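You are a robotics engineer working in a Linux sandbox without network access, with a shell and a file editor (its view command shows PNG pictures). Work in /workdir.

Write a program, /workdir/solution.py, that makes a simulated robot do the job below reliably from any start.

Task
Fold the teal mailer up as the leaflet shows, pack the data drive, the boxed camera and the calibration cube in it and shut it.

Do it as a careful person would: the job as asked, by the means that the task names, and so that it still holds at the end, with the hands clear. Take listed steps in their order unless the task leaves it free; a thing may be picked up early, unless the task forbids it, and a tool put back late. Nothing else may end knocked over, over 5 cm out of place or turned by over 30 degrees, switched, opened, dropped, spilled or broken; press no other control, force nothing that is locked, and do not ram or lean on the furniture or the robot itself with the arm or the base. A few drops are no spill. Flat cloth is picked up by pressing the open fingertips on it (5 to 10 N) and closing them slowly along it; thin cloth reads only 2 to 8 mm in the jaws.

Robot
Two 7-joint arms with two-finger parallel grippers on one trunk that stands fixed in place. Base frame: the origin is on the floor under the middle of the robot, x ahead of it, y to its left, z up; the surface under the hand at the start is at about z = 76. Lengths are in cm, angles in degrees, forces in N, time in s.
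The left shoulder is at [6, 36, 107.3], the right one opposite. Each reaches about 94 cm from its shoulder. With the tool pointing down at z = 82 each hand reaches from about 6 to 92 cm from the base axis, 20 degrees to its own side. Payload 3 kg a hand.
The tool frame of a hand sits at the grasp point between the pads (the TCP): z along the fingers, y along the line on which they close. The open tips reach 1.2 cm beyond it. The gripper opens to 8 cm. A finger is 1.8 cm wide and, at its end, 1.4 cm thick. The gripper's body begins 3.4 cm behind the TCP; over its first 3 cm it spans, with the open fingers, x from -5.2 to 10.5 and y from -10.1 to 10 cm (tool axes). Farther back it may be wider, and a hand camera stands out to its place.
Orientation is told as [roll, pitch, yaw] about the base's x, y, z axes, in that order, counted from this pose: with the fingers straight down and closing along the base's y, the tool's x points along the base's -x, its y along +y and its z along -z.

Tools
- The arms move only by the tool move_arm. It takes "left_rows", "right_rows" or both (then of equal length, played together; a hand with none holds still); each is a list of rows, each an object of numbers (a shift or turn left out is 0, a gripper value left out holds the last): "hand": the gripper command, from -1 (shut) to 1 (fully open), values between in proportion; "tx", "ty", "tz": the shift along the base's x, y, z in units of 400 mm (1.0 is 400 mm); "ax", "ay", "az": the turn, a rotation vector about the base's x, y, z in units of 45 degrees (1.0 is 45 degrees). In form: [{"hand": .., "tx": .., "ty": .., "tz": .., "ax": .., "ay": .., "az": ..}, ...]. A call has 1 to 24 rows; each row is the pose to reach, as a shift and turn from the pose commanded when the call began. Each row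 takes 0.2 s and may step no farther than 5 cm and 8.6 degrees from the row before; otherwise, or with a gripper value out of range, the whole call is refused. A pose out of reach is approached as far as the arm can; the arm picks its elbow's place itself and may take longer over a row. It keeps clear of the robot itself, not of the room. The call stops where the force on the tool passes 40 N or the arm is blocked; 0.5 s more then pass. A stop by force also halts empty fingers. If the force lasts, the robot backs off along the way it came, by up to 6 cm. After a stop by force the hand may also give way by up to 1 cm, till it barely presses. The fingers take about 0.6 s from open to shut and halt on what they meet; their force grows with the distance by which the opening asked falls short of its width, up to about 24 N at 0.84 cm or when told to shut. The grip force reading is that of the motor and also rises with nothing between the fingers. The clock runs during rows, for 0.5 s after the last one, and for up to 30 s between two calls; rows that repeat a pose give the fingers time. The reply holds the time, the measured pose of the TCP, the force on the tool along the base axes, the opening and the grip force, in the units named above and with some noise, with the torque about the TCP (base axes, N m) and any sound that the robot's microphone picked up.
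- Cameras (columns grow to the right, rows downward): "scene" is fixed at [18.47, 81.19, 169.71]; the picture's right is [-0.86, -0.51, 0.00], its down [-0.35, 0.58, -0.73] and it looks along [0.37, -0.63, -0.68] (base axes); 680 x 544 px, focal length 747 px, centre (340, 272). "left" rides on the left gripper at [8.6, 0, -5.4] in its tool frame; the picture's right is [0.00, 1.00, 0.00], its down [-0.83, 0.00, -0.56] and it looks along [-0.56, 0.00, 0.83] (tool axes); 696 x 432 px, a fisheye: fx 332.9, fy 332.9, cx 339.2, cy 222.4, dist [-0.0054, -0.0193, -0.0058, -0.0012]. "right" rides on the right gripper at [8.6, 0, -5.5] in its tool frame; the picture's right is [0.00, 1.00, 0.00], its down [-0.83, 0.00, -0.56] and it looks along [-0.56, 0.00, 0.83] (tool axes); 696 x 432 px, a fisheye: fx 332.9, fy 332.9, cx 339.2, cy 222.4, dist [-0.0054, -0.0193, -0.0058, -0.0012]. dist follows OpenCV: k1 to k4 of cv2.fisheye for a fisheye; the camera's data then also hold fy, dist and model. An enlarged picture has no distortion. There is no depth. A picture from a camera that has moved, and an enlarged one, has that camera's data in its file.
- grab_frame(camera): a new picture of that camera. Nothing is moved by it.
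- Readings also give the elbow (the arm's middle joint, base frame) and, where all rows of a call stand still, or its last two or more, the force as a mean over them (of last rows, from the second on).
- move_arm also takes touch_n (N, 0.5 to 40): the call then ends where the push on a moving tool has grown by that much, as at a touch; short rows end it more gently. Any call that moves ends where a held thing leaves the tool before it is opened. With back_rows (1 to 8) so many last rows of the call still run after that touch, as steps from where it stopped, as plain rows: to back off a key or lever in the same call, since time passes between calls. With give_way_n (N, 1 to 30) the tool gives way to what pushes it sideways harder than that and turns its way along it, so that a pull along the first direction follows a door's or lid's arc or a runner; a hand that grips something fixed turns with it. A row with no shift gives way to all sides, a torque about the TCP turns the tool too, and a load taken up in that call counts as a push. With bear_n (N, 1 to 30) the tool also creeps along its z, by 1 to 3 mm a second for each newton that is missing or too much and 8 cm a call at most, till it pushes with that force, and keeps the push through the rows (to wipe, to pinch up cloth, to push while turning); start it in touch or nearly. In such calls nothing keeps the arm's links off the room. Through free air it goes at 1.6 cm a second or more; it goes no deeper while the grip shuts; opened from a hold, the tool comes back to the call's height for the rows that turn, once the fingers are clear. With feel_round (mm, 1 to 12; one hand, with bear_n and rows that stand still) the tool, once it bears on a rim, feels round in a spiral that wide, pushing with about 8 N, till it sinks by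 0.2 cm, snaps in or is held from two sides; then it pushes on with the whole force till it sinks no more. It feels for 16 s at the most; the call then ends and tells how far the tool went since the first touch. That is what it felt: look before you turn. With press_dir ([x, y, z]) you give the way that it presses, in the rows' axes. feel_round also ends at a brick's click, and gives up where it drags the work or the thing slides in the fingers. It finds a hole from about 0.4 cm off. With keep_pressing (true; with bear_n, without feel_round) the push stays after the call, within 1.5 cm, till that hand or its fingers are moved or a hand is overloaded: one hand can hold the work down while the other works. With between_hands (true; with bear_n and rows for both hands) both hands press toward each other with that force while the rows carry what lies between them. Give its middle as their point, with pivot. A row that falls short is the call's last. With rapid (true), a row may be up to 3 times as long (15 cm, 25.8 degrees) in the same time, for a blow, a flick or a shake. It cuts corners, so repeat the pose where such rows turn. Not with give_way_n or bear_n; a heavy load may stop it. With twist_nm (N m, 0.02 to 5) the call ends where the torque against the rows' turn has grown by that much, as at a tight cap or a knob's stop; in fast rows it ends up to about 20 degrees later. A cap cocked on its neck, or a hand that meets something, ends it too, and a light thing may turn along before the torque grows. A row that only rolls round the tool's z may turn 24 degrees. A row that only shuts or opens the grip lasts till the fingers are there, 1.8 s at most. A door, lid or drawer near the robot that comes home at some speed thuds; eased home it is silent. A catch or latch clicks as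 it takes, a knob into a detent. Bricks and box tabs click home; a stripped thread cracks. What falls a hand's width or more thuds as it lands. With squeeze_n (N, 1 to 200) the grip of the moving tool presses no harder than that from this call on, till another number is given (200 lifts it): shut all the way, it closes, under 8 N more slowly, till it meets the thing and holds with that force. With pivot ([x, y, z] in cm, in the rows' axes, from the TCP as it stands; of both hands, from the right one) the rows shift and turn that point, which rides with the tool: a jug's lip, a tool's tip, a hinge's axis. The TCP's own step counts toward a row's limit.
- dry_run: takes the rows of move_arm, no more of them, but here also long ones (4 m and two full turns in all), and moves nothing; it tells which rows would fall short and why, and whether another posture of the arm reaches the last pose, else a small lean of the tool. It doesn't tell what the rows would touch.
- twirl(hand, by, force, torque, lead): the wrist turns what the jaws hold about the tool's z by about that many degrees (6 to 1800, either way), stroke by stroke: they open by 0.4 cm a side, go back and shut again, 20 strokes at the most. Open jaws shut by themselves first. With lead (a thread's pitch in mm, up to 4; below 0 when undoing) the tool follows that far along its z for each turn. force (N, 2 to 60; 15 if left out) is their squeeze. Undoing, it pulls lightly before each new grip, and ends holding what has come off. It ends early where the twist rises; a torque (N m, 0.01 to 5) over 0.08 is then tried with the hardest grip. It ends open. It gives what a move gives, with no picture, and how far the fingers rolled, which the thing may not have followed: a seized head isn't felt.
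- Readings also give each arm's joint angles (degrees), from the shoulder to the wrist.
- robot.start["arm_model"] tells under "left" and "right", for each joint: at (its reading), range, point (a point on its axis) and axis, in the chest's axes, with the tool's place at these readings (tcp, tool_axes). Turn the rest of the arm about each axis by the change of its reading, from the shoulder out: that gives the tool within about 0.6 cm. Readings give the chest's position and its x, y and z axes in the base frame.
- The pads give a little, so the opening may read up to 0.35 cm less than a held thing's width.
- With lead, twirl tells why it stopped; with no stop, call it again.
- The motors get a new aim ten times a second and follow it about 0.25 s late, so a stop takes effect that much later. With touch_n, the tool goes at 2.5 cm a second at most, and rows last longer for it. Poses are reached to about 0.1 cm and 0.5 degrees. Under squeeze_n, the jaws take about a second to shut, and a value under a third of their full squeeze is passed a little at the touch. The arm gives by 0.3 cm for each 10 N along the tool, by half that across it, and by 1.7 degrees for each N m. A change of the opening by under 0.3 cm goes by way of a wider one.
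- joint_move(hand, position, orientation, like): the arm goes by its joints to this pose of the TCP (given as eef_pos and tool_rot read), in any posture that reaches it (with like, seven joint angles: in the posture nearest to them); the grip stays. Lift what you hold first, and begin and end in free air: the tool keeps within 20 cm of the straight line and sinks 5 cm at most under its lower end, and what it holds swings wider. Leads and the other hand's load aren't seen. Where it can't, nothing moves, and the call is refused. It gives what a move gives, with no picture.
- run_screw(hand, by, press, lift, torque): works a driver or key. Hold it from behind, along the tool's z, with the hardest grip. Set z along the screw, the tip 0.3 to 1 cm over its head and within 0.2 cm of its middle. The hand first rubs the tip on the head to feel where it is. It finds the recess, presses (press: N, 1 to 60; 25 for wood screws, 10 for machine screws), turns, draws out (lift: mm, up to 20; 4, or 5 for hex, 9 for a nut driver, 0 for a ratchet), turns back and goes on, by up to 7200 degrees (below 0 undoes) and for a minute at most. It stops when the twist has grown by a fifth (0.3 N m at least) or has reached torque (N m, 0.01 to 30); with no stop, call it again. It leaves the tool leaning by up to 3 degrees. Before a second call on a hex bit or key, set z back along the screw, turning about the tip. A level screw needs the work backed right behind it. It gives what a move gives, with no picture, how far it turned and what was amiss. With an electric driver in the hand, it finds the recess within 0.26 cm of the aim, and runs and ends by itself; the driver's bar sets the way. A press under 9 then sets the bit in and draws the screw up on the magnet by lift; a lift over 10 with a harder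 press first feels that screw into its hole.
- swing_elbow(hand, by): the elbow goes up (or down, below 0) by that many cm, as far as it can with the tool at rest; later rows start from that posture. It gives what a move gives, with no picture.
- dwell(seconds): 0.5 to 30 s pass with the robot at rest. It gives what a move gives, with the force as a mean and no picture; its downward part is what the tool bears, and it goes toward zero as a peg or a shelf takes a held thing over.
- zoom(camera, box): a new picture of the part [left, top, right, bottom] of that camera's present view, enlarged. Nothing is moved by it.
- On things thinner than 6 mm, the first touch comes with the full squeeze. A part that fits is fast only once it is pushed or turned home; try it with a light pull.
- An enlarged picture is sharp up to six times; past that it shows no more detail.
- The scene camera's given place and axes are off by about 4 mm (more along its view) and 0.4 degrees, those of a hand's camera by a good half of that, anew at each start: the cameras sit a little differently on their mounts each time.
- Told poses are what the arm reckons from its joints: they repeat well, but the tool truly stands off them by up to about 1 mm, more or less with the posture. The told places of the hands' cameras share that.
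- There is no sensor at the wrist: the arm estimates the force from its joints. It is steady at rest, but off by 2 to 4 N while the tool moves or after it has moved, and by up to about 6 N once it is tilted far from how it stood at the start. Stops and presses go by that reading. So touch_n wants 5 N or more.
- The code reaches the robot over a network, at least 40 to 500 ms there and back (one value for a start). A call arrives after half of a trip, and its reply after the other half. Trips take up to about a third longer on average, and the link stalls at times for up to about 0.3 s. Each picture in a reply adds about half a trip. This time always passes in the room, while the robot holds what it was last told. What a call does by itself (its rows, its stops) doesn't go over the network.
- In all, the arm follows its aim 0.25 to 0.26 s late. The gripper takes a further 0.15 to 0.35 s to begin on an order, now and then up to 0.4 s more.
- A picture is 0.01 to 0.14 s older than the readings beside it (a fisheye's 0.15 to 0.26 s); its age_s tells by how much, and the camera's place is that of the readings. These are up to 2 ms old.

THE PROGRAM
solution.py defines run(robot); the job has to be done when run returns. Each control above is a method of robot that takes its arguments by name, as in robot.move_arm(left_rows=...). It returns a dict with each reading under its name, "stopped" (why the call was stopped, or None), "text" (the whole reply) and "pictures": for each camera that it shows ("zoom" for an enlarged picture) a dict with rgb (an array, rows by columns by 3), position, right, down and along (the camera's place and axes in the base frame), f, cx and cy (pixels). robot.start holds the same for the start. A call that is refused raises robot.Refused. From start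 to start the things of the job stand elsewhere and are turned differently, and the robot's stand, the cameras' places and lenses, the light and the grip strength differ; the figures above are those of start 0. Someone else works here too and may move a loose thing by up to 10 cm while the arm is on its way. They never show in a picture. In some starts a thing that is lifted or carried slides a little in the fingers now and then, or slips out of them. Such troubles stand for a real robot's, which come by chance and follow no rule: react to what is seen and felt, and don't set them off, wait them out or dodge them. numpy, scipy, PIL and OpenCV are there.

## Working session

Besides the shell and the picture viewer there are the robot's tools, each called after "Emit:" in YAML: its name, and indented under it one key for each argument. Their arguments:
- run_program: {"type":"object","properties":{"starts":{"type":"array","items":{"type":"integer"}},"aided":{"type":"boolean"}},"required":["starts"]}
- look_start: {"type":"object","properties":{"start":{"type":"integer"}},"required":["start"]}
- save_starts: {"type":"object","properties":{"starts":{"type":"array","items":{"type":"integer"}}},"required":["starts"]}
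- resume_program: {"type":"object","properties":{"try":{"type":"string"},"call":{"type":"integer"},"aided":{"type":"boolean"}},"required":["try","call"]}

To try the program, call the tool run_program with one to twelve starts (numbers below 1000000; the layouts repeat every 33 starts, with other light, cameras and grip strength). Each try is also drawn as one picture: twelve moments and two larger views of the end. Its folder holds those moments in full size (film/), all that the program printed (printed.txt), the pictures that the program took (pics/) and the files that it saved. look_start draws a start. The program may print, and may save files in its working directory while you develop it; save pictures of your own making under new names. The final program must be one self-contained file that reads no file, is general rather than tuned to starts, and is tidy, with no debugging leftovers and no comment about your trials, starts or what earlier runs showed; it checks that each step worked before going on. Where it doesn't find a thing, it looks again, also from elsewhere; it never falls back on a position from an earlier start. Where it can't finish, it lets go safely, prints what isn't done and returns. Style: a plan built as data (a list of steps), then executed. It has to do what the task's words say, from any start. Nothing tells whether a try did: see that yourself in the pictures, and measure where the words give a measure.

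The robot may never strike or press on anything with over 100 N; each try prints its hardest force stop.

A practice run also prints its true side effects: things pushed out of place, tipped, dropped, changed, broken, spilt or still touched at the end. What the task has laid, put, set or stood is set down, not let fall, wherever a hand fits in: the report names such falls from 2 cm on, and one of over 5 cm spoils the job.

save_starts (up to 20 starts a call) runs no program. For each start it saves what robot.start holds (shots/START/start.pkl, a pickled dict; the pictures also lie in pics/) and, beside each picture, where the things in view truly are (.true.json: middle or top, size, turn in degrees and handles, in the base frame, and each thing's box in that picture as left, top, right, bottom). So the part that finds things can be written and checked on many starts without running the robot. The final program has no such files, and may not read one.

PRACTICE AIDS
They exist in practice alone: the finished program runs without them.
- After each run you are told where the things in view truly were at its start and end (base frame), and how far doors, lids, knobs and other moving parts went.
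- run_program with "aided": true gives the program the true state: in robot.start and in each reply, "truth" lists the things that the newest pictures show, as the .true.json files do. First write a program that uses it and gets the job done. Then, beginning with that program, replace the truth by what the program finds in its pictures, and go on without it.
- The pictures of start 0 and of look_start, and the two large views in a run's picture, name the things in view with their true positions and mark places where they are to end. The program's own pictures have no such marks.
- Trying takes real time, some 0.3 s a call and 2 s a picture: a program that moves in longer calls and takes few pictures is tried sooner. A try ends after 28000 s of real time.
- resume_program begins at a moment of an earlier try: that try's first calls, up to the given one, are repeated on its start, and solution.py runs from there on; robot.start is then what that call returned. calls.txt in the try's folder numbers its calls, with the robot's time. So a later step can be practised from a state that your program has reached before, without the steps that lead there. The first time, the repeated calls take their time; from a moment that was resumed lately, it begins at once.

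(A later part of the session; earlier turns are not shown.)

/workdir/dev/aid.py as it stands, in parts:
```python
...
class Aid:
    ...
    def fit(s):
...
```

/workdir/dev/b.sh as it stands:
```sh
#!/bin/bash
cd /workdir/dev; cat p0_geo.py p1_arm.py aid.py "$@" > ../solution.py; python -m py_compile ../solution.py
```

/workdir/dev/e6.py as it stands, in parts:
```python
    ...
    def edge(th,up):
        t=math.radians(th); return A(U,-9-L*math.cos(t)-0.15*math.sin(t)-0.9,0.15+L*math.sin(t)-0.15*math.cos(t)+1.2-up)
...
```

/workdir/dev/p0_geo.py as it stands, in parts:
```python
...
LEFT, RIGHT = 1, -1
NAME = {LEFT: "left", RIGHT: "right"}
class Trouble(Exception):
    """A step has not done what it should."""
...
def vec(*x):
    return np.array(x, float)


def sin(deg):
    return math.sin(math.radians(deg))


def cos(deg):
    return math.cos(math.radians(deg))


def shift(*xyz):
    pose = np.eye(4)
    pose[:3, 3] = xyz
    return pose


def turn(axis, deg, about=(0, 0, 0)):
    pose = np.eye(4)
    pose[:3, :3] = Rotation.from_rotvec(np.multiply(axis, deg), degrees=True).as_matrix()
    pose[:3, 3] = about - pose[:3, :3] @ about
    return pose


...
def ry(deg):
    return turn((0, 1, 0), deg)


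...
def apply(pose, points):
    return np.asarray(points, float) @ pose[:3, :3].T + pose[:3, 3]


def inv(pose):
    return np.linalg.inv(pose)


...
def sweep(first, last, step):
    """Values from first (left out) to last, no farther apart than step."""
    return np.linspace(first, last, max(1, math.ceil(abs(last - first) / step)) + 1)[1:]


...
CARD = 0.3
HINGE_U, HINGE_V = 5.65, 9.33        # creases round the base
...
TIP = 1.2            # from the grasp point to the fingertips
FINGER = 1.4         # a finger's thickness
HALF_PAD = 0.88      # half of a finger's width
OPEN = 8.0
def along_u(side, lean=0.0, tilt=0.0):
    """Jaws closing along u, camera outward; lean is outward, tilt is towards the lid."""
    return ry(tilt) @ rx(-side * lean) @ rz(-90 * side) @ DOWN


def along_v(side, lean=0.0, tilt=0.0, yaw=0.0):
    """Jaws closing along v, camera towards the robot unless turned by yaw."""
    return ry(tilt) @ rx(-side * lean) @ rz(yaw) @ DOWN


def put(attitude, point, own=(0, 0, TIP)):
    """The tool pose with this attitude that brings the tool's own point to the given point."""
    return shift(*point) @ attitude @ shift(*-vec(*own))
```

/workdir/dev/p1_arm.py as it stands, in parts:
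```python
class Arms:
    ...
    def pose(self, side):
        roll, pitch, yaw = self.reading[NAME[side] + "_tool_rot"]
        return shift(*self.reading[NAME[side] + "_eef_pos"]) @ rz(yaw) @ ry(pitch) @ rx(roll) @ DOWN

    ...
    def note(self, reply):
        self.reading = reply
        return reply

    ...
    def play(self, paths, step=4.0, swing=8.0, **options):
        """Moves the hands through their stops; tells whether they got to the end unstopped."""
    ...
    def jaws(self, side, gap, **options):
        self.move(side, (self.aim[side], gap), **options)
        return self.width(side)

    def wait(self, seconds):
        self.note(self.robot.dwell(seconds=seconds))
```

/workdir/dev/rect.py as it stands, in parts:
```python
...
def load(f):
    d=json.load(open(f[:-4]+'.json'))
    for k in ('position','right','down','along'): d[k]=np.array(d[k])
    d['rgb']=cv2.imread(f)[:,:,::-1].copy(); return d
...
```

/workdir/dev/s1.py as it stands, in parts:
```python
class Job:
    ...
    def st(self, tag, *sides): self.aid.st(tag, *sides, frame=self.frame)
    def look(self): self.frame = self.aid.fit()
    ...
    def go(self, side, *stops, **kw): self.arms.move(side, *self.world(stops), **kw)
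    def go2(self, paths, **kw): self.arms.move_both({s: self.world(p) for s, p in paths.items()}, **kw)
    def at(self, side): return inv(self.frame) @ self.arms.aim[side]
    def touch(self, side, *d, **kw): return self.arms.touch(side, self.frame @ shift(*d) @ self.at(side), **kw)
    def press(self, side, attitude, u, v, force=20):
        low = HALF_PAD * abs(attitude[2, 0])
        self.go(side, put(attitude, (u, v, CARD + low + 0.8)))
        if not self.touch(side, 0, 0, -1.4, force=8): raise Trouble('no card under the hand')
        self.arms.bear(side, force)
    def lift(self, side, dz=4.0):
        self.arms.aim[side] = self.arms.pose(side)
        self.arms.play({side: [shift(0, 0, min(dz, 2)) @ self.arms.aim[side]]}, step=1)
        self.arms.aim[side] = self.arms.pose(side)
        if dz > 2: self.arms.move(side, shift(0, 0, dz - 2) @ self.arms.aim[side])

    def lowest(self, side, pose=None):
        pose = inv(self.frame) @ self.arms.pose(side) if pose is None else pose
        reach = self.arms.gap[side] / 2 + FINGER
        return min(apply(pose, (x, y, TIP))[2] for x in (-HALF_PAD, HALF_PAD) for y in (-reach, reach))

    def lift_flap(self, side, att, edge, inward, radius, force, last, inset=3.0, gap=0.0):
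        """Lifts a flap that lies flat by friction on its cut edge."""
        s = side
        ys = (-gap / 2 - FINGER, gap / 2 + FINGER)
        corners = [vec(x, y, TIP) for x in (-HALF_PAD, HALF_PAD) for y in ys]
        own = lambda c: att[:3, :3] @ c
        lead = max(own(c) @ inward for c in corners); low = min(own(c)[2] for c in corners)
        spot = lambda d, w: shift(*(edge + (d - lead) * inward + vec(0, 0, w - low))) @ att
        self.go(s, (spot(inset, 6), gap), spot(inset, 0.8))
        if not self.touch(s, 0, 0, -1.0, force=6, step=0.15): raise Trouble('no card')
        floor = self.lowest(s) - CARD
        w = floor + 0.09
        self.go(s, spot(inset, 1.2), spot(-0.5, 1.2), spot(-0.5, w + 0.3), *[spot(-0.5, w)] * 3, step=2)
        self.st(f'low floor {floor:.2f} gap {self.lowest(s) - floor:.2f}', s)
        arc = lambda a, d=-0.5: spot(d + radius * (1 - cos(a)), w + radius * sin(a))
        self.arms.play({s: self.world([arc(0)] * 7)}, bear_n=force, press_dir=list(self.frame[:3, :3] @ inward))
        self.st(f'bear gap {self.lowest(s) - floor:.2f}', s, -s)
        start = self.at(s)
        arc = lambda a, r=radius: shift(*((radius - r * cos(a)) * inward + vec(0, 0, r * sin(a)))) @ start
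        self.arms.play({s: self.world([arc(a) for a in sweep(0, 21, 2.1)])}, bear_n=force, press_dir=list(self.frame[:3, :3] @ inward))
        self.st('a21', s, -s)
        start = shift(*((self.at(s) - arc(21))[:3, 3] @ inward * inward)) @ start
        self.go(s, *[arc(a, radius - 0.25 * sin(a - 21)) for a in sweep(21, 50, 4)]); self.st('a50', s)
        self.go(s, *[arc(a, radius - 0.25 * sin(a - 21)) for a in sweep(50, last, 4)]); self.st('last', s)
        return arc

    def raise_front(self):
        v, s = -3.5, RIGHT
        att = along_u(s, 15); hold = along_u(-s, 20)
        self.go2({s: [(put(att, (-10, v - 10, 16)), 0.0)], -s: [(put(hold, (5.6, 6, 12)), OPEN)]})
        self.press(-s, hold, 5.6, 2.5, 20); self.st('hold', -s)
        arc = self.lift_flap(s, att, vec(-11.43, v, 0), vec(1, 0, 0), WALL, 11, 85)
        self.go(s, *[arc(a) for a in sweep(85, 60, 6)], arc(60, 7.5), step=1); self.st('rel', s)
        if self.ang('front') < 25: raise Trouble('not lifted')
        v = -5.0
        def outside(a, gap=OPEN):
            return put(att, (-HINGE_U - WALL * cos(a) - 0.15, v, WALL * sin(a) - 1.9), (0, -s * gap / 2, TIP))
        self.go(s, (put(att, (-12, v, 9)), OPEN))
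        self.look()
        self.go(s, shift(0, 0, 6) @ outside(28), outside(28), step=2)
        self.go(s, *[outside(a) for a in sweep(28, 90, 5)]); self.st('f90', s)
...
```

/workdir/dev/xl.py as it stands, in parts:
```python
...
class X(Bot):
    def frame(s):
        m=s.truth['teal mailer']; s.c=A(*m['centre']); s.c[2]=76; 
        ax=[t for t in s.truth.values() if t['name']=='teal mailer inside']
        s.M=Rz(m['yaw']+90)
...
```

Emit:
run_program:
  starts: [0]
  aided: true

```text
start 0: the program ran to its end; ended at 26 s after 12 calls; force stops 1, the hardest at 40 N; side effects: mailer is still touched; mailer back is still touched; picture: runs/031_start0/film.png
truly, at the start (base frame, cm): teal mailer middle [54.8, 1.2, 76.1], turned -105.0 degrees; data drive middle [54.7, -36.3, 77.3], turned -25.0 degrees; teal mailer inside top [55.1, 1.1, 76.3], turned -105.0 degrees; boxed camera middle [57.4, -29.3, 77.7], turned -18.0 degrees; calibration cube middle [52.2, -42.8, 77.8], turned -9.0 degrees; teal mailer left outer wall middle [58.0, 13.0, 76.1], turned to -0.0 degrees (shut 90.0, open 0.0); teal mailer left back ear middle [65.9, 10.0, 76.1], turned to 0.0 degrees (shut 90.0, open 0.0); teal mailer left wall top middle [58.9, 16.1, 76.1], turned to 0.0 degrees (shut 90.0, open 0.0); teal mailer left inner wall middle [59.7, 19.2, 76.1], turned to 0.0 degrees (shut 90.0, open 0.0); teal mailer left front ear middle [49.7, 14.5, 76.1], turned to -0.0 degrees (shut 90.0, open 0.0); teal mailer back wall middle [63.0, -1.1, 76.1], turned to -0.0 degrees (shut 90.0, open 0.0); teal mailer left lid wing middle [73.9, 6.6, 76.1], turned to 0.0 degrees (shut 90.0, open 0.0); teal mailer front wall middle [46.5, 3.5, 76.1],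 turned to 0.0 degrees (shut 90.0, open 0.0); teal mailer lid middle [71.1, -3.3, 76.1], turned to -0.0 degrees (shut 90.0, open 0.0); post tray middle [54.7, -36.3, 76.6], turned -21.0 degrees; teal mailer right back ear middle [59.8, -12.1, 76.1], turned to 0.0 degrees (shut 90.0, open 0.0)
truly, at the end (base frame, cm): teal mailer middle [55.9, 1.1, 76.1], turned -104.0 degrees; data drive middle [54.7, -36.3, 77.3], turned -25.0 degrees; teal mailer inside top [56.3, 1.0, 76.3], turned -104.0 degrees; boxed camera middle [57.4, -29.3, 77.7], turned -18.0 degrees; teal mailer back wall middle [64.2, -0.9, 76.1], turned to -0.0 degrees (shut 90.0, open 0.0); teal mailer front wall middle [47.6, 3.1, 76.2], turned to 0.5 degrees (shut 90.0, open 0.0); teal mailer left back ear middle [66.8, 10.3, 76.2], turned to 0.1 degrees (shut 90.0, open 0.0); teal mailer left outer wall middle [58.8, 13.0, 76.2], turned to 0.0 degrees (shut 90.0, open 0.0); teal mailer right front ear middle [45.0, -8.1, 76.2], turned to 0.0 degrees (shut 90.0, open 0.0); teal mailer lid middle [72.3, -2.9, 76.1], turned to 0.0 degrees (shut 90.0, open 0.0); teal mailer left wall top middle [59.5, 16.2, 76.2], turned to 0.0 degrees (shut 90.0, open 0.0); teal mailer left lid wing middle [74.9, 7.1, 76.2], turned to 0.1 degrees (shut 90.0, open 0.0); teal mailer right back ear middle [61.3, -12.0, 76.2], turned to 0.1 degrees (shut 90.0, open 0.0); teal mailer right outer wall middle [53.0, -10.8, 76.2], turned to 0.0 degrees (shut 90.0, open 0.0); teal mailer left front ear middle [50.4, 14.3, 76.2], turned to 0.0 degrees (shut 90.0, open 0.0); teal mailer left inner wall middle [60.3, 19.2, 76.2], turned to 0.0 degrees (shut 90.0, open 0.0)
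truly, parts that move: teal mailer left outer wall turns from 90 (shut) to 0 (open) degrees: -0 at the start, -0 to -0 on the way, 0 at the end; teal mailer left back ear turns from 90 (shut) to 0 (open) degrees: 0 at the start, 0 to 0.1 on the way, 0.1 at the end; teal mailer left wall top turns from 90 (shut) to 0 (open) degrees: 0 at the start, 0 to 0 on the way, 0 at the end; teal mailer left inner wall turns from 90 (shut) to 0 (open) degrees: 0 at the start, 0 to 0 on the way, 0 at the end; teal mailer left front ear turns from 90 (shut) to 0 (open) degrees: -0 at the start, -0 to -0 on the way, 0 at the end; teal mailer back wall turns from 90 (shut) to 0 (open) degrees: -0 at the start, -0 to -0 on the way, -0 at the end; teal mailer left lid wing turns from 90 (shut) to 0 (open) degrees: 0 at the start, 0 to 0.1 on the way, 0.1 at the end; teal mailer front wall turns from 90 (shut) to 0 (open) degrees: 0 at the start, 0 to 0.5 on the way, 0.5 at the end
hold L[5.62 2.92 1.7 ] F[-5.  0. 21.] g8.0 |  | d0.00,-0.00,0.0
low floor 0.03 gap 0.03 R[-13.32  -3.47   1.45] F[-1.  1.  0.] g0.0 |  | d0.01,0.00,0.0
STOP stopped in row 4 (left hand): the force on the tool passed its limit at 40 N (the readings are from after the stop); the commanded pose is now the measured one
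bear gap 0.10 R[-12.58  -3.55   1.52] F[0. 1. 0.] g0.0 L[5.77 2.97 1.74] F[3. 1. 1.] g8.0 |  | d0.20,0.05,0.2
a21 R[-9.31 -3.6   3.58] F[0. 0. 0.] g0.0 L[5.74 2.94 1.74] F[4. 0. 2.] g8.0 |  | d1.11,0.20,1.8
a50 R[-7.58 -3.46  5.76] F[-1.  0.  1.] g0.0 |  | d1.11,0.20,1.8
last R[-4.41 -3.5   6.97] F[-1.  1.  0.] g0.0 |  | d1.11,0.20,1.8
rel R[-7.7  -3.49  7.93] F[1. 1. 0.] g0.0 |  | d1.11,0.20,1.8
TROUBLE not lifted
end L[5.73 2.93 1.73] F[4. 1. 2.] g8.0 R[-7.7  -3.49  7.93] F[1. 1. 0.] g0.0 |  | d1.11,0.20,1.8
```

```bash
cd /workdir/runs; for r in 02[1-9]_start0; do echo "== $r"; head -14 $r/printed.txt | cut -c1-170; done | head -120
```

```text
== 021_start0
hold L[5.67 5.41 1.69] F[-9. -0. 27.] g8.0 |  | d0.01,0.00,-0.0
floor 0.028
  d-0.45 push 0.7 gap -0.009
  d-0.28 push 0.6 gap 0.021
  d-0.11 push 0.4 gap 0.021
  d0.06 push 3.9 gap 0.001
  d0.23 push 5.6 gap 0.008
  d0.40 push 8.4 gap 0.006
edge R[-7.25 -6.08  1.4 ] F[-8. -3.  2.] g8.0 |  | d0.20,-0.03,0.3
f30 R[-6.22 -6.05  4.27] F[-1.  0. -1.] g8.0 |  | d0.26,-0.03,0.5
Traceback (most recent call last):
== 022_start0
u0 0.0 R[-7.3  -6.04  1.41] F[-11.  -4.   2.] g8.0 |  | d0.14,0.03,0.3
u1 0.2 R[-7.26 -6.06  1.42] F[-9. -4. -1.] g8.0 |  | d0.18,0.03,0.4
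u2 0.2 R[-7.25 -6.05  1.42] F[-9. -4. -1.] g8.0 |  | d0.19,0.03,0.4
u3 1.0 R[-7.21 -6.04  1.5 ] F[-9. -4. -2.] g8.0 | F=1 | d0.20,0.03,0.4
u4 1.0 R[-7.21 -6.05  1.51] F[-9. -4. -2.] g8.0 | F=1 | d0.20,0.03,0.4
u5 1.8 R[-7.21 -6.06  1.57] F[-9. -4. -2.] g8.0 | F=2 | d0.20,0.03,0.4
u6 1.8 R[-7.2  -6.06  1.57] F[-9. -4. -2.] g8.0 | F=2 | d0.20,0.03,0.4
u7 2.5 R[-7.18 -6.06  1.66] F[-9. -4. -2.] g8.0 | F=2 | d0.21,0.04,0.4
u8 2.5 R[-7.18 -6.06  1.66] F[-9. -4. -2.] g8.0 | F=2 | d0.21,0.04,0.4
== 023_start0
u2 1.0 -0.2 R[-7.26 -6.06  1.49] F[-10.  -3.  -0.] g8.0 | F=1 | d0.15,0.03,0.3
u4 3.0 -1.9 R[-7.23 -6.05  1.71] F[-10.  -4.  -2.] g8.0 | F=3 | d0.17,0.03,0.3
u6 4.8 -2.2 R[-7.22 -6.02  1.9 ] F[-8. -3. -2.] g8.0 | F=5 | d0.17,0.03,0.3
u8 0.4 -0.6 R[-6.84 -5.92  2.29] F[ 0. -1. -1.] g8.0 |  | d0.21,0.02,0.4
Traceback (most recent call last):
  File "solution.py", line 384, in run
    j.go(s, *[shift(WALL*(1-cos(t))-0.15*sin(t),0,WALL*sin(t)) @ p]*2); j.st(f'u{t} {j.ang("front")} {a.force(s)[2]}', s)
    ~~~~^^^^^^^^^^^^^^^^^^^^^^^^^^^^^^^^^^^^^^^^^^^^^^^^^^^^^^^^^^^^^^
  File "solution.py", line 303, in go
    def go(self, side, *stops, **kw): self.arms.move(side, *self.world(stops), **kw)
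== 024_start0
STOP stopped in row 2 (left hand): the force on the tool passed its limit at 40 N (the readings are from after the stop); the commanded pose is now the measured one
Traceback (most recent call last):
  File "solution.py", line 384, in run
    j.go(s, *[shift(WALL*(1-cos(t))-0.15*sin(t),0,WALL*sin(t)) @ p]*2); j.st(f'u{t} {j.ang("front")} {a.force(s)[2]}', s, -s)
    ~~~~^^^^^^^^^^^^^^^^^^^^^^^^^^^^^^^^^^^^^^^^^^^^^^^^^^^^^^^^^^^^^^
  File "solution.py", line 303, in go
    def go(self, side, *stops, **kw): self.arms.move(side, *self.world(stops), **kw)
                                      ~~~~~~~~~~~~~~^^^^^^^^^^^^^^^^^^^^^^^^^^^^^^^^
  File "solution.py", line 219, in move
    self.move_both({side: stops}, **options)
== 025_start0
STOP stopped in row 5 (right hand): the force on the tool passed its limit at 40 N (the readings are from after the stop); the commanded pose is now the measured one
Traceback (most recent call last):
  File "solution.py", line 387, in run
    u,_,w = j.catch_edge(s, att, pad, vec(-11.43, v-1.5, 0), vec(1,0,0), 2.0 if gap==0 else 1); out=[]
            ~~~~~~~~~~~~^^^^^^^^^^^^^^^^^^^^^^^^^^^^^^^^^^^^^^^^^^^^^^^^^^^^^^^^^^^^^^^^^^^^^^
  File "solution.py", line 342, in catch_edge
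    raise Trouble('missed the edge')
<run_path>.Trouble: missed the edge
== 026_start0
start L[5.65 5.4  1.72] F[-6. -2. 20.] g8.0 R[-12.44  -7.48   6.22] F[-1. -0.  0.] g0.0 |  | d0.00,0.00,0.0
touch R[-10.9   -7.53   1.53] F[-0. -1.  0.] g0.0 |  | d-0.01,-0.01,0.0
stopped in row 5 (right hand): the force on the tool changed by as much as was asked; the commanded pose now lies on the row's line, as far along as the tool got
d-0.2 L[5.66 5.41 1.72] F[-5. -0. 20.] g8.0 R[-12.98  -7.52   1.27] F[-1.  0. -1.] g0.0 |  | d0.00,-0.01,-0.0
d0.1 L[5.7  5.41 1.72] F[-3. -1. 20.] g8.0 R[-12.69  -7.48   1.34] F[-3. -1.  0.] g0.0 |  | d0.05,-0.00,0.0
d0.3 L[5.77 5.4  1.71] F[-3. -0. 21.] g8.0 R[-12.56  -7.53   1.34] F[-5. -2.  1.] g0.0 |  | d0.18,-0.02,0.3
d0.5 L[5.84 5.42 1.73] F[-1.  0. 20.] g8.0 R[-12.43  -7.56   1.33] F[-8. -3.  1.] g0.0 |  | d0.23,-0.01,0.5
d0.7 L[5.89 5.44 1.71] F[ 0.  1. 19.] g8.0 R[-12.34  -7.59   1.33] F[-9. -3.  2.] g0.0 |  | d0.30,-0.00,0.6
d0.9 L[5.96 5.48 1.69] F[ 2.  0. 20.] g8.0 R[-12.21  -7.6    1.32] F[-10.  -4.   2.] g0.0 |  | d0.42,0.02,0.9
t4 R[-12.2   -7.62   1.56] F[-9. -3. -1.] g0.0 | F=2 | d0.43,0.01,0.9
t7 R[-12.14  -7.61   1.9 ] F[-8. -2. -3.] g0.0 | F=6 | d0.43,0.00,0.9
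t9 R[-12.09  -7.64   2.05] F[-7. -2. -3.] g0.0 | F=7 | d0.43,0.00,0.9
t11 R[-12.07  -7.62   2.25] F[-7. -2. -3.] g0.0 | F=9 | d0.44,0.00,1.0
t15 R[-11.99  -7.62   2.6 ] F[-6. -3. -4.] g0.0 | F=13 | d0.45,-0.01,1.0
== 027_start0
hold L[5.69 5.38 1.7 ] F[-5. -3. 20.] g8.0 |  | d0.03,0.00,0.0
edge d0.55 push 6.8 gap 0.072 R[-12.51  -6.08   1.3 ] F[-7. -3.  1.] g0.0 |  | d0.21,0.01,0.4
f30 R[-11.64  -6.1    3.97] F[-7. -1. -2.] g0.0 | F=27 | d0.36,-0.01,0.7
f69 R[-9.03 -5.97  6.56] F[-1. -0. -0.] g0.0 | F=8 | d0.37,0.00,0.7
f100 R[-6.54 -5.96  5.07] F[-2.  1.  0.] g0.0 | F=8 | d0.37,0.00,0.7
rel R[-11.87  -6.     9.12] F[-1. -0. -1.] g8.0 | F=8 | d0.38,0.01,0.7
f90 R[-1.81 -6.01  5.03] F[-0.  0. -1.] g8.0 | F=8 | d0.37,0.00,0.6
pinch R[-5.63 -5.98  5.03] F[1. 0. 0.] g0.0 | F=8 | d0.37,0.01,0.6
drag R[-5.61 -6.03  5.02] F[-1. -1.  0.] g0.0 | F=8 | d1.96,-5.89,-14.8
hold2 L[8.21 7.05 1.69] F[-2. -0. 19.] g0.0 | F=8 | d2.03,-5.89,-14.9
b15 R[-4.84 -5.99  7.96] F[-1. -0. -1.] g0.0 L[8.22 7.03 1.67] F[-5.  1. 21.] g0.0 | F=8 Lt=1 | d2.03,-5.89,-14.9
b40 R[-1.97 -6.05 12.27] F[-1.  0. -1.] g0.0 L[8.23 7.02 1.66] F[-5.  1. 21.] g0.0 | F=8 Lt=1 | d2.05,-5.88,-15.1
b72 R[ 4.04 -6.02 15.51] F[-1.  1.  1.] g0.0 L[8.24 7.02 1.66] F[-3. -1. 19.] g0.0 | F=8 Lt=1 | d2.05,-5.88,-15.1
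b38 R[-2.21 -5.98 11.94] F[2. 1. 1.] g0.0 | F=8 Lt=1 | d2.05,-5.88,-15.1
== 028_start0
hold L[5.63 5.35 1.7 ] F[-6. -0. 21.] g8.0 |  | d0.02,0.00,0.0
edge d0.55 push 7.4 gap 0.067 R[-12.5   -6.05   1.31] F[-7. -2.  3.] g0.0 |  | d0.19,0.03,0.3
f30 R[-11.33  -6.     4.09] F[-1.  0. -1.] g0.0 | F=2 | d0.37,0.02,0.8
Traceback (most recent call last):
  File "solution.py", line 386, in run
    j.raise_front(); j.drag(shift(53, 7, 76)); j.crease_back()
    ~~~~~~~~~~~~~^^
  File "solution.py", line 352, in raise_front
    if self.ang('front') < 10: raise Trouble('not lifted')
                               ^^^^^^^^^^^^^^^^^^^^^^^^^^^
== 029_start0
hold5 L[ 2.04 -0.04  1.48] F[ 1. -2.  6.] g8.0 |  | d0.04,-0.01,0.0
 u-0.5 L[ 1.81 -0.05  1.51] F[ 6. -0.  5.] g8.0 |  | d-0.11,-0.00,0.0
STOP stopped in row 2 (left hand): the force on the tool passed its limit at 40 N (the readings are from after the stop); the commanded pose is now the measured one
Traceback (most recent call last):
```

```bash
cd /workdir/dev; cat > t2.py <<'E'
def run(robot):
    j = Job(robot); a = j.arms; s = LEFT
    def row(tag):
        F = j.aid.fit(); d = inv(j.frame) @ F; p = apply(inv(j.frame), a.pose(s)[:3,3]); f = j.frame[:3,:3].T @ a.force(s)
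        return f"[{tag} h{p[0]-p0[0]:.2f},{p[1]-p0[1]:.2f},{p[2]:.2f} F{f[0]:.0f},{f[1]:.0f},{f[2]:.0f} b{d[0,3]:.2f},{d[1,3]:.2f}]"
    for name, att, gap, dirn, force in (('Vshut', along_v(s), 0.0, (-1,0,0), 10), ('Vshut', along_v(s), 0.0, (1,0,0), 10), ('Vshut', along_v(s), 0.0, (0,1,0), 10),
                                 ('Uopen', along_u(s), OPEN, (1,0,0), 10), ('Uopen20', along_u(s, 20), OPEN, (1,0,0), 10), ('Uopen20', along_u(s, 20), OPEN, (-1,0,0), 10)):
        try:
            j.look()
            j.go(s, (put(att, (0, 0, 5)), gap)); j.press(s, att, 0, 0, force)
            p0 = apply(inv(j.frame), a.pose(s)[:3,3]); out = [row(0)]
            for k in range(1, 7):
                ok = a.play({s: [j.frame @ shift(*0.2*vec(*dirn)) @ j.at(s)] * 3})
                out.append(row(k))
                if not ok: break
            print(name, dirn, *out)
            j.lift(s, 3)
        except Trouble as e: print(name, 'TROUBLE', str(e)[:100]); j.lift(s, 3)
E
./b.sh s1.py t2.py
```

```text
(no output)
```

Emit:
run_program:
  starts: [0]
  aided: true

```text
start 0: the program ran to its end; ended at 100 s after 71 calls; force stops 2, the hardest at 40 N; side effects: none; picture: runs/032_start0/film.png
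truly, at the start (base frame, cm): teal mailer middle [54.8, 1.2, 76.1], turned -105.0 degrees; data drive middle [54.7, -36.3, 77.3], turned -25.0 degrees; teal mailer inside top [55.1, 1.1, 76.3], turned -105.0 degrees; boxed camera middle [57.4, -29.3, 77.7], turned -18.0 degrees; calibration cube middle [52.2, -42.8, 77.8], turned -9.0 degrees; teal mailer left outer wall middle [58.0, 13.0, 76.1], turned to -0.0 degrees (shut 90.0, open 0.0); teal mailer left back ear middle [65.9, 10.0, 76.1], turned to 0.0 degrees (shut 90.0, open 0.0); teal mailer left wall top middle [58.9, 16.1, 76.1], turned to 0.0 degrees (shut 90.0, open 0.0); teal mailer left inner wall middle [59.7, 19.2, 76.1], turned to 0.0 degrees (shut 90.0, open 0.0); teal mailer left front ear middle [49.7, 14.5, 76.1], turned to -0.0 degrees (shut 90.0, open 0.0); teal mailer back wall middle [63.0, -1.1, 76.1], turned to -0.0 degrees (shut 90.0, open 0.0); teal mailer left lid wing middle [73.9, 6.6, 76.1], turned to 0.0 degrees (shut 90.0, open 0.0); teal mailer front wall middle [46.5, 3.5, 76.1], turned to 0.0 degrees (shut 90.0, open 0.0); teal mailer lid middle [71.1, -3.3, 76.1], turned to -0.0 degrees (shut 90.0, open 0.0); post tray middle [54.7, -36.3, 76.6], turned -21.0 degrees; teal mailer right back ear middle [59.8, -12.1, 76.1], turned to 0.0 degrees (shut 90.0, open 0.0)
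truly, at the end (base frame, cm): teal mailer middle [55.7, 0.8, 76.2], turned -106.0 degrees; data drive middle [54.7, -36.3, 77.3], turned -25.0 degrees; teal mailer inside top [56.1, 0.7, 76.3], turned -106.0 degrees; boxed camera middle [57.4, -29.3, 77.7], turned -18.0 degrees; calibration cube middle [52.2, -42.8, 77.8], turned -9.0 degrees; teal mailer front wall middle [47.5, 3.1, 76.2], turned to 0.1 degrees (shut 90.0, open 0.0); teal mailer back wall middle [64.0, -1.5, 76.1], turned to 0.0 degrees (shut 90.0, open 0.0); teal mailer left outer wall middle [59.1, 12.6, 76.2], turned to 0.0 degrees (shut 90.0, open 0.0); teal mailer right outer wall middle [52.4, -11.0, 76.2], turned to 0.0 degrees (shut 90.0, open 0.0); teal mailer left front ear middle [50.8, 14.2, 76.2], turned to 0.0 degrees (shut 90.0, open 0.0); teal mailer left back ear middle [67.0, 9.6, 76.2], turned to 0.0 degrees (shut 90.0, open 0.0); teal mailer right front ear middle [44.5, -7.9, 76.2], turned to 0.0 degrees (shut 90.0, open 0.0); teal mailer right back ear middle [60.7, -12.5, 76.2], turned to 0.0 degrees (shut 90.0, open 0.0); teal mailer left wall top middle [59.9, 15.7, 76.2], turned to -0.0 degrees (shut 90.0, open 0.0); teal mailer right wall top middle [51.5, -14.1, 76.2], turned to -0.0 degrees (shut 90.0, open 0.0); teal mailer lid middle [72.0, -3.8, 76.2], turned to 0.0 degrees (shut 90.0, open 0.0)
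truly, parts that move: teal mailer left outer wall turns from 90 (shut) to 0 (open) degrees: -0 at the start, -0 to -0 on the way, 0 at the end; teal mailer left back ear turns from 90 (shut) to 0 (open) degrees: 0 at the start, 0 to 0 on the way, 0 at the end; teal mailer left wall top turns from 90 (shut) to 0 (open) degrees: 0 at the start, 0 to 0 on the way, -0 at the end; teal mailer left inner wall turns from 90 (shut) to 0 (open) degrees: 0 at the start, 0 to 0 on the way, 0 at the end; teal mailer left front ear turns from 90 (shut) to 0 (open) degrees: -0 at the start, -0 to -0 on the way, 0 at the end; teal mailer back wall turns from 90 (shut) to 0 (open) degrees: -0 at the start, -0 to -0 on the way, 0 at the end; teal mailer left lid wing turns from 90 (shut) to 0 (open) degrees: 0 at the start, 0 to 0 on the way, 0 at the end; teal mailer front wall turns from 90 (shut) to 0 (open) degrees: 0 at the start, 0 to 0.1 on the way, 0.1 at the end
Vshut (-1, 0, 0) [0 h0.00,0.00,1.49 F-3,2,11 b0.07,-0.03] [1 h0.00,0.00,1.49 F6,-0,7 b0.07,-0.03] [2 h-0.15,-0.01,1.48 F5,0,8 b-0.01,-0.04] [3 h-0.29,0.00,1.51 F5,0,7 b-0.08,-0.05] [4 h-0.49,0.01,1.49 F6,1,6 b-0.19,-0.06] [5 h-0.80,0.01,1.51 F6,-0,6 b-0.37,-0.07] [6 h-0.98,-0.00,1.49 F6,0,7 b-0.44,-0.07]
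Vshut (1, 0, 0) [0 h0.00,0.00,1.51 F-2,1,11 b0.06,-0.03] [1 h0.12,-0.01,1.49 F-2,1,9 b0.14,-0.04] [2 h0.35,-0.01,1.51 F-2,1,8 b0.29,-0.05] [3 h0.56,-0.02,1.49 F-5,1,9 b0.40,-0.05] [4 h0.71,-0.03,1.49 F-6,0,8 b0.54,-0.06] [5 h0.92,-0.04,1.51 F-5,-0,10 b0.67,-0.06] [6 h1.07,-0.05,1.50 F-5,-0,11 b0.78,-0.08]
STOP stopped in row 3 (left hand): the force on the tool passed its limit at 40 N (the readings are from after the stop); the commanded pose is now the measured one
Vshut (0, 1, 0) [0 h0.00,0.00,1.51 F3,-1,-2 b0.09,-0.02] [1 h0.07,0.21,1.51 F1,-1,-3 b0.10,0.02] [2 h0.06,0.31,1.52 F2,-2,-0 b0.10,0.09] [3 h0.05,0.61,1.52 F2,-0,-1 b0.09,0.17] [4 h0.06,0.77,1.52 F2,-0,-1 b0.10,0.18] [5 h-0.03,0.98,1.53 F2,-1,-2 b0.10,0.24] [6 h0.05,1.16,1.51 F2,-3,0 b0.10,0.30]
STOP stopped in row 3 (left hand): the force on the tool passed its limit at 40 N (the readings are from after the stop); the commanded pose is now the measured one
Uopen (1, 0, 0) [0 h0.00,0.00,1.51 F-2,4,10 b0.08,-0.00] [1 h0.22,-0.06,1.49 F-3,3,10 b0.18,-0.06] [2 h0.38,-0.11,1.49 F-2,2,9 b0.28,-0.07] [3 h0.58,-0.11,1.49 F-3,2,8 b0.35,-0.10] [4 h0.69,-0.11,1.50 F-5,2,10 b0.44,-0.10] [5 h0.94,-0.11,1.50 F1,-1,-2 b0.52,-0.08]
Uopen20 (1, 0, 0) [0 h0.00,0.00,1.73 F-1,1,10 b0.00,0.00] [1 h0.26,-0.04,1.71 F-3,2,10 b0.14,-0.06] [2 h0.38,-0.05,1.72 F-3,0,11 b0.24,-0.06] [3 h0.54,-0.04,1.73 F-3,1,11 b0.36,-0.09] [4 h0.73,-0.04,1.73 F-5,1,11 b0.46,-0.10] [5 h1.05,-0.05,1.73 F-2,0,10 b0.68,-0.12] [6 h1.17,-0.05,1.71 F-3,2,11 b0.78,-0.13]
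Uopen20 (-1, 0, 0) [0 h0.00,0.00,1.72 F-2,2,11 b0.01,-0.04] [1 h0.00,0.00,1.72 F3,0,9 b0.01,-0.04] [2 h-0.17,0.00,1.71 F5,0,9 b-0.09,-0.02] [3 h-0.34,0.01,1.75 F6,1,8 b-0.15,-0.03] [4 h-0.52,-0.00,1.73 F5,1,7 b-0.27,-0.05] [5 h-0.71,-0.03,1.72 F6,1,8 b-0.40,-0.06] [6 h-0.95,-0.02,1.73 F5,-1,7 b-0.54,-0.07]
```

```bash
cd /workdir/dev; python - <<'E'
s=open('s1.py').read()
i=s.index('    def lift_flap')
new='''    def lift_flap(self, side, att, edge, inward, radius, force, last, inset=3.0, gap=0.0):
        """Lifts a flap that lies flat by friction on its cut edge."""
        s = side
        corners = [att[:3, :3] @ vec(x, y, TIP) for x in (-HALF_PAD, HALF_PAD) for y in (-gap / 2 - FINGER, gap / 2 + FINGER)]
        lead = max(c @ inward for c in corners); low = min(c[2] for c in corners)
        spot = lambda d, w: shift(*(edge + (d - lead) * inward + vec(0, 0, w - low))) @ att
        self.go(s, (spot(inset, 6), gap), spot(inset, 0.8))
        if not self.touch(s, 0, 0, -1.0, force=6, step=0.15): raise Trouble('no card')
        floor = self.lowest(s) - CARD
        w = floor + 0.09
        self.go(s, spot(inset, 1.2), spot(-0.7, 1.2), spot(-0.7, w + 0.3), step=2)
        d, base, log = -0.5, None, ''
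        while True:
            self.go(s, *[spot(d, w)] * 3)
            push = -inward @ self.frame[:3, :3].T @ self.arms.force(s)
            base = push if base is None else base
            clear = self.lowest(s) - floor
            log += f' [{d:.1f} {push:.1f} {clear:.2f}]'
            if push - base > force - 3: break
            w += 0.4 * (0.08 - clear)
            d += 0.2
            if d > 1.5: raise Trouble('missed the edge')
        d += (force - push + base) / 14
        print('edge', log)
        arc = lambda a, r=radius: spot(d + radius - (r - 0.3 * sin(a)) * cos(a), w + (r - 0.3 * sin(a)) * sin(a))
        step = 60 / radius
        self.go(s, arc(0), arc(0), *[arc(a) for a in sweep(0, 20, step)]); self.st('a20', s, -s)
        self.go(s, *[arc(a) for a in sweep(20, last, step)]); self.st('last', s, -s)
        return arc

    def tip_base(self):
        v, s, R = -3.5, RIGHT, 11.43 + HINGE_U
        att = along_u(s, 15); hold = along_v(-s, 0, 15, 180)
        self.go2({s: [(put(att, (-12, v - 12, 16)), 0.0)], -s: [(put(along_u(-s), (8, 10, 18)), OPEN), put(hold, (7.6, 3, 10))]})
        self.press(-s, hold, 7.6, 3, 16); self.st('hold', -s)
        arc = self.lift_flap(s, att, vec(-11.43, v, 0), vec(1, 0, 0), R, 7, 62)
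        self.go(s, arc(60, R + 1.5), step=1); self.st('rel', s)
        hinge = vec(HINGE_U, 0, CARD / 2)
        upright = lambda f: ry(f - 90) @ along_u(s, 15)
        def hook(b, gap=OPEN):
            return put(upright(max(b, 55)), apply(turn((0, 1, 0), b, hinge), (-11.43, v, 0)), (0, -s * gap / 2, TIP - 2.0))
        self.go(s, (shift(-3, 0, 4) @ hook(45), OPEN), shift(-2, 0, 3) @ hook(24), hook(24), step=2); self.st('hook', s)
        self.go(s, *[hook(b) for b in sweep(24, 66, 4)]); self.st('b66', s)
        self.go(s, *[(hook(66, g), g) for g in sweep(OPEN, 1.0, 0.5)], (hook(66, 0.3), 0.0))
        self.arms.jaws(s, 0); self.st('pinch', s)
        def carry(b, f):
            """Base at b, front wall folded by f."""
            return turn((0, 1, 0), b, hinge) @ turn((0, 1, 0), f, vec(-HINGE_U, 0, CARD / 2)) @ turn((0, 1, 0), -66, hinge) @ hook(66, 0.3)
        self.arms.wait(3)
        self.go(s, *[carry(b, (66 - b) * 1.2) for b in sweep(66, 40, 3)]); self.st('b40', s)
        self.lift(-s, 2); self.go(-s, put(hold, (14, 16, 18)), put(along_u(-s, 10), (8, 24, 22))); self.st('off', s)
        self.go(s, *[carry(b, 31.2 + (40 - b) * 58.8 / 40) for b in sweep(40, 0, 3)]); self.st('b0', s)

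    def drag(self, goal):
        grip = shift(0, 0, 0.3) @ self.at(RIGHT); self.frame = goal
        self.go(RIGHT, grip, step=1.0, swing=2.5); self.st('drag', RIGHT)
        self.go(RIGHT, shift(0, 0, -0.3) @ grip)
'''
open('s1.py','w').write(s[:i]+new)
E
cat > t1.py <<'E'
def run(robot):
    j = Job(robot)
    try:
        j.tip_base(); j.drag(shift(53, 7, 76))
        j.arms.jaws(RIGHT, 8); j.lift(RIGHT, 8); j.st('free')
    except (Trouble, robot.Refused) as e: print('TROUBLE', str(e)[:300]); j.st('end', LEFT, RIGHT)
E
./b.sh s1.py t1.py
```

```text
(no output)
```

Emit:
run_program:
  starts: [0]
  aided: true

```text
start 0: the program ran to its end; ended at 30 s after 16 calls; force stops 0; side effects: mailer front is still touched; mailer back is still touched; picture: runs/033_start0/film.png
truly, at the start (base frame, cm): teal mailer middle [54.8, 1.2, 76.1], turned -105.0 degrees; data drive middle [54.7, -36.3, 77.3], turned -25.0 degrees; teal mailer inside top [55.1, 1.1, 76.3], turned -105.0 degrees; boxed camera middle [57.4, -29.3, 77.7], turned -18.0 degrees; calibration cube middle [52.2, -42.8, 77.8], turned -9.0 degrees; teal mailer left outer wall middle [58.0, 13.0, 76.1], turned to -0.0 degrees (shut 90.0, open 0.0); teal mailer left back ear middle [65.9, 10.0, 76.1], turned to 0.0 degrees (shut 90.0, open 0.0); teal mailer left wall top middle [58.9, 16.1, 76.1], turned to 0.0 degrees (shut 90.0, open 0.0); teal mailer left inner wall middle [59.7, 19.2, 76.1], turned to 0.0 degrees (shut 90.0, open 0.0); teal mailer left front ear middle [49.7, 14.5, 76.1], turned to -0.0 degrees (shut 90.0, open 0.0); teal mailer back wall middle [63.0, -1.1, 76.1], turned to -0.0 degrees (shut 90.0, open 0.0); teal mailer left lid wing middle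 [73.9, 6.6, 76.1], turned to 0.0 degrees (shut 90.0, open 0.0); teal mailer front wall middle [46.5, 3.5, 76.1], turned to 0.0 degrees (shut 90.0, open 0.0); teal mailer lid middle [71.1, -3.3, 76.1], turned to -0.0 degrees (shut 90.0, open 0.0); post tray middle [54.7, -36.3, 76.6], turned -21.0 degrees; teal mailer right back ear middle [59.8, -12.1, 76.1], turned to 0.0 degrees (shut 90.0, open 0.0)
truly, at the end (base frame, cm): teal mailer middle [55.6, 0.9, 78.5], turned -105.0 degrees; data drive middle [54.7, -36.3, 77.3], turned -25.0 degrees; teal mailer inside top [56.0, 0.8, 78.5], turned -105.0 degrees; boxed camera middle [57.4, -29.3, 77.7], turned -18.0 degrees; teal mailer back wall middle [63.4, -1.2, 76.2], turned to 24.5 degrees (shut 90.0, open 0.0); teal mailer front wall middle [48.3, 2.9, 82.4], turned to 6.2 degrees (shut 90.0, open 0.0); teal mailer left back ear middle [66.3, 9.9, 76.2], turned to 0.1 degrees (shut 90.0, open 0.0); teal mailer right front ear middle [45.4, -8.2, 82.3], turned to 0.0 degrees (shut 90.0, open 0.0); teal mailer lid middle [71.5, -3.4, 76.1], turned to 0.3 degrees (shut 90.0, open 0.0); teal mailer left lid wing middle [74.3, 6.5, 76.2], turned to 0.2 degrees (shut 90.0, open 0.0); teal mailer left outer wall middle [58.9, 12.7, 78.6], turned to 1.5 degrees (shut 90.0, open 0.0); teal mailer left wall top middle [59.7, 15.8, 78.7], turned to -0.0 degrees (shut 90.0, open 0.0); teal mailer right back ear middle [60.2, -12.3, 76.2], turned to 0.1 degrees (shut 90.0, open 0.0); teal mailer left front ear middle [51.4, 13.9, 82.3], turned to 0.0 degrees (shut 90.0, open 0.0); teal mailer right outer wall middle [52.4, -10.9, 78.6], turned to 0.9 degrees (shut 90.0, open 0.0); teal mailer right lid wing middle [68.9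, -13.4, 76.2], turned to 0.1 degrees (shut 90.0, open 0.0)
truly, parts that move: teal mailer left outer wall turns from 90 (shut) to 0 (open) degrees: -0 at the start, -0 to 1.5 on the way, 1.5 at the end; teal mailer left back ear turns from 90 (shut) to 0 (open) degrees: 0 at the start, 0 to 0.1 on the way, 0.1 at the end; teal mailer left wall top turns from 90 (shut) to 0 (open) degrees: 0 at the start, 0 to 0 on the way, -0 at the end; teal mailer left inner wall turns from 90 (shut) to 0 (open) degrees: 0 at the start, 0 to 0 on the way, 0 at the end; teal mailer left front ear turns from 90 (shut) to 0 (open) degrees: -0 at the start, -0 to -0 on the way, 0 at the end; teal mailer back wall turns from 90 (shut) to 0 (open) degrees: -0 at the start, -0 to 24.5 on the way, 24.5 at the end; teal mailer left lid wing turns from 90 (shut) to 0 (open) degrees: 0 at the start, 0 to 0.2 on the way, 0.2 at the end; teal mailer front wall turns from 90 (shut) to 0 (open) degrees: 0 at the start, -0.1 to 6.2 on the way, 6.2 at the end
hold L[8.   2.96 1.63] F[-6.  1. 18.] g8.0 |  | d0.11,-0.02,0.0
edge  [-0.5 -0.8 0.08] [-0.3 1.1 0.06] [-0.1 0.9 0.10] [0.1 0.9 0.11] [0.3 2.2 0.10] [0.5 4.6 0.02]
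a20 R[-11.26  -3.6    7.3 ] F[-5. -2. -0.] g0.0 L[8.26 2.94 1.65] F[ 1.  1. 15.] g8.0 | F=6 B=18 Lo=1 | d0.64,-0.03,0.3 tilt18
TROUBLE an arm did not get where it was sent: nt angles: [43.3, 16.2, 2.6, 139.1, 29.4, 13.3, -56.8]
right_elbow: [17.9, -24.19, 135.3]
right hand out of reach, approached as far as the arm can: row 3 (row 3: the arm would meet the other arm; short by 1.0 cm and 0.0 degrees)
right joints allow a turn about 
end L[8.27 2.94 1.65] F[ 1.  1. 16.] g8.0 R[-10.44  -3.6    9.11] F[-6. -3.  0.] g0.0 | F=6 B=24 Lo=2 | d0.94,-0.08,0.2 tilt25
```

```bash
cd /workdir; ls runs/033_start0/film; python - <<'E'
import pickle,numpy as np
s=pickle.load(open('shots/0/start.pkl','rb'))
m=s['arm_model']
print(type(m), m.keys())
for k,v in m['left'].items(): print(k, v)
E
```

```text
00_0s.png
01_6s.png
02_6s.png
03_12s.png
04_12s.png
05_17s.png
06_17s.png
07_23s.png
08_23s.png
09_28s.png
10_28s.png
11_30s.png
<class 'dict'> dict_keys(['left', 'right'])
at [18.7, 14.19, 5.18, 110.44, -1.58, 55.45, 24.61]
range [[-164.0, 164.0], [-99.0, 99.0], [-164.0, 164.0], [6.0, 174.0], [-164.0, 164.0], [-33.0, 179.0], [-209.0, 119.0]]
point [[6.0, 36.0, 0.0], [6.0, 36.0, 0.0], [13.34, 33.52, 30.64], [20.64, 30.26, 28.62], [53.74, 15.35, 13.63], [53.74, 15.35, 13.63], [61.74, 11.69, 2.93]]
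axis [[0.0, 0.0, -1.0], [0.3207, 0.9472, 0.0], [-0.2321, 0.0786, -0.9695], [0.4023, 0.9153, -0.0221], [-0.7488, 0.3428, 0.5673], [0.4166, 0.9091, 0.0006], [0.0, -0.0006, 1.0]]
slides [False, False, False, False, False, False, False]
tcp [61.74, 11.69, -7.07]
tool_axes [[-1.0, 0.0003, 0.0], [0.0003, 1.0, 0.0006], [0.0, 0.0006, -1.0]]
```

View /workdir/runs/033_start0/film.png

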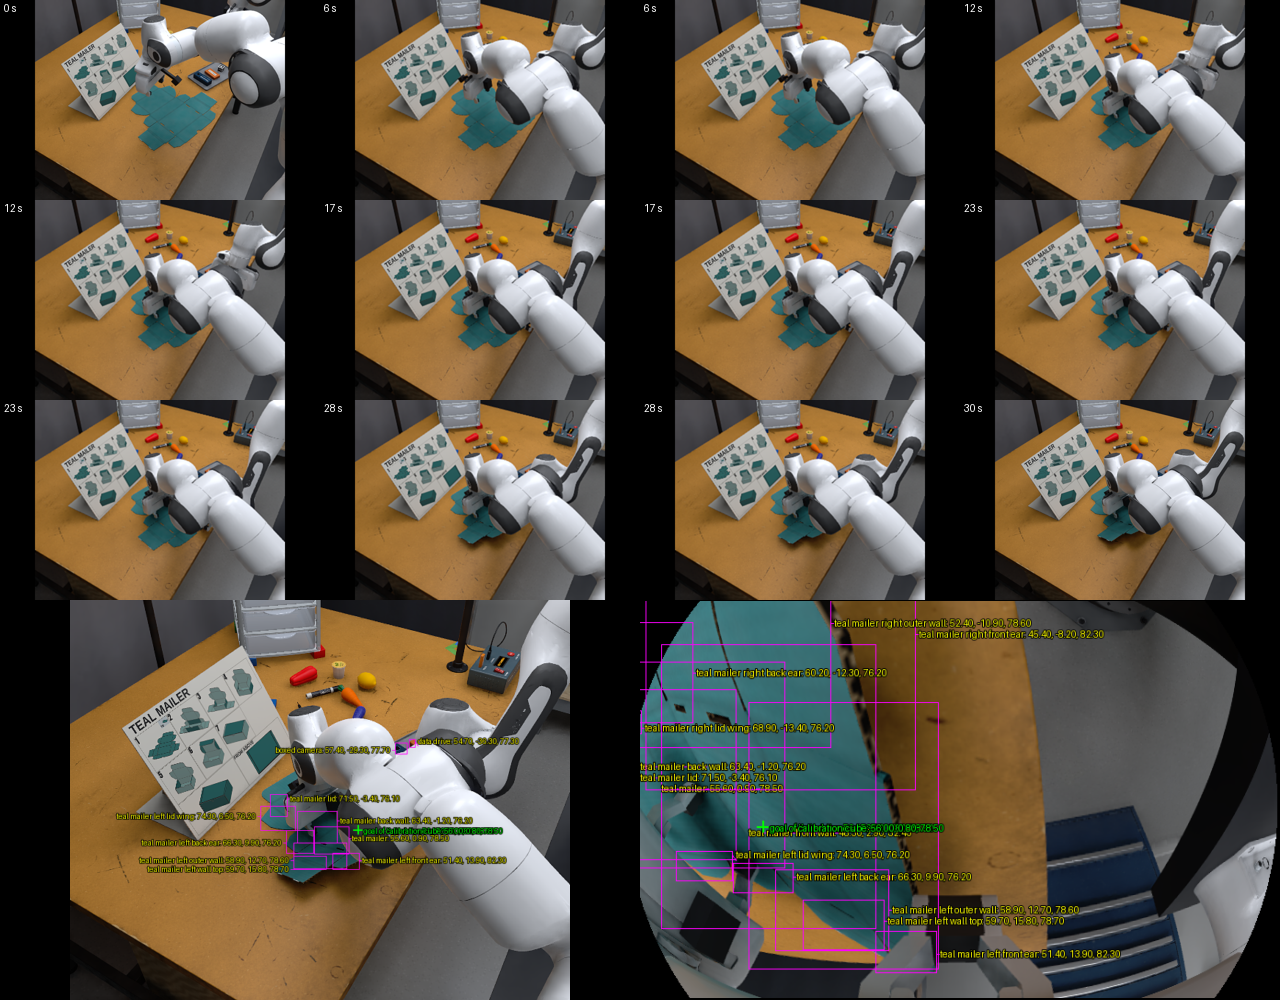

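```bash
cd /workdir/dev; cat > t2.py <<'E'
def run(robot):
    j = Job(robot); a = j.arms
    def el(tag): print(tag, *[f"{NAME[s][0]} {a.reading[NAME[s]+'_elbow']} {np.round(a.reading[NAME[s]+'_joint angles']).astype(int).tolist()}" for s in NAME])
    j.go2({LEFT: [put(along_u(LEFT, 20), (8, 14, 14))], RIGHT: [put(along_u(RIGHT, 15), (-12, -16, 14))]}); el('there')
    for s in NAME:
        r = a.note(robot.swing_elbow(hand=NAME[s], by=-8)); el('swung'); print(r['text'][-300:])
    j.go2({LEFT: [put(along_u(LEFT, 20), (13, 4, 4))], RIGHT: [put(along_u(RIGHT, 15), (-12, -8, 4))]}); el('moved')
    for k in range(3): j.go2({LEFT: [j.at(LEFT)] * 20, RIGHT: [j.at(RIGHT)] * 20})
    el('still')
    j.go2({LEFT: [put(along_u(LEFT, 20), (8, 14, 14))], RIGHT: [put(along_u(RIGHT, 15), (-12, -16, 14))]}); el('back')
    for s in NAME:
        r = robot.joint_move(hand=NAME[s], position=a.reading[NAME[s]+'_eef_pos'], orientation=a.reading[NAME[s]+'_tool_rot'], like=[-s*20, 50, -s*60, 120, -s*60, 60, a.reading[NAME[s]+'_joint angles'][6]]); a.note(r); el('like')
    j.go2({LEFT: [put(along_u(LEFT, 20), (13, 4, 4))], RIGHT: [put(along_u(RIGHT, 15), (-12, -8, 4))]}); el('moved')
    j.go2({LEFT: [put(along_u(LEFT, 20), (8, 14, 14))], RIGHT: [put(along_u(RIGHT, 15), (-12, -16, 14))]}); el('back')
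E
./b.sh s1.py t2.py
```

```text
(no output)
```

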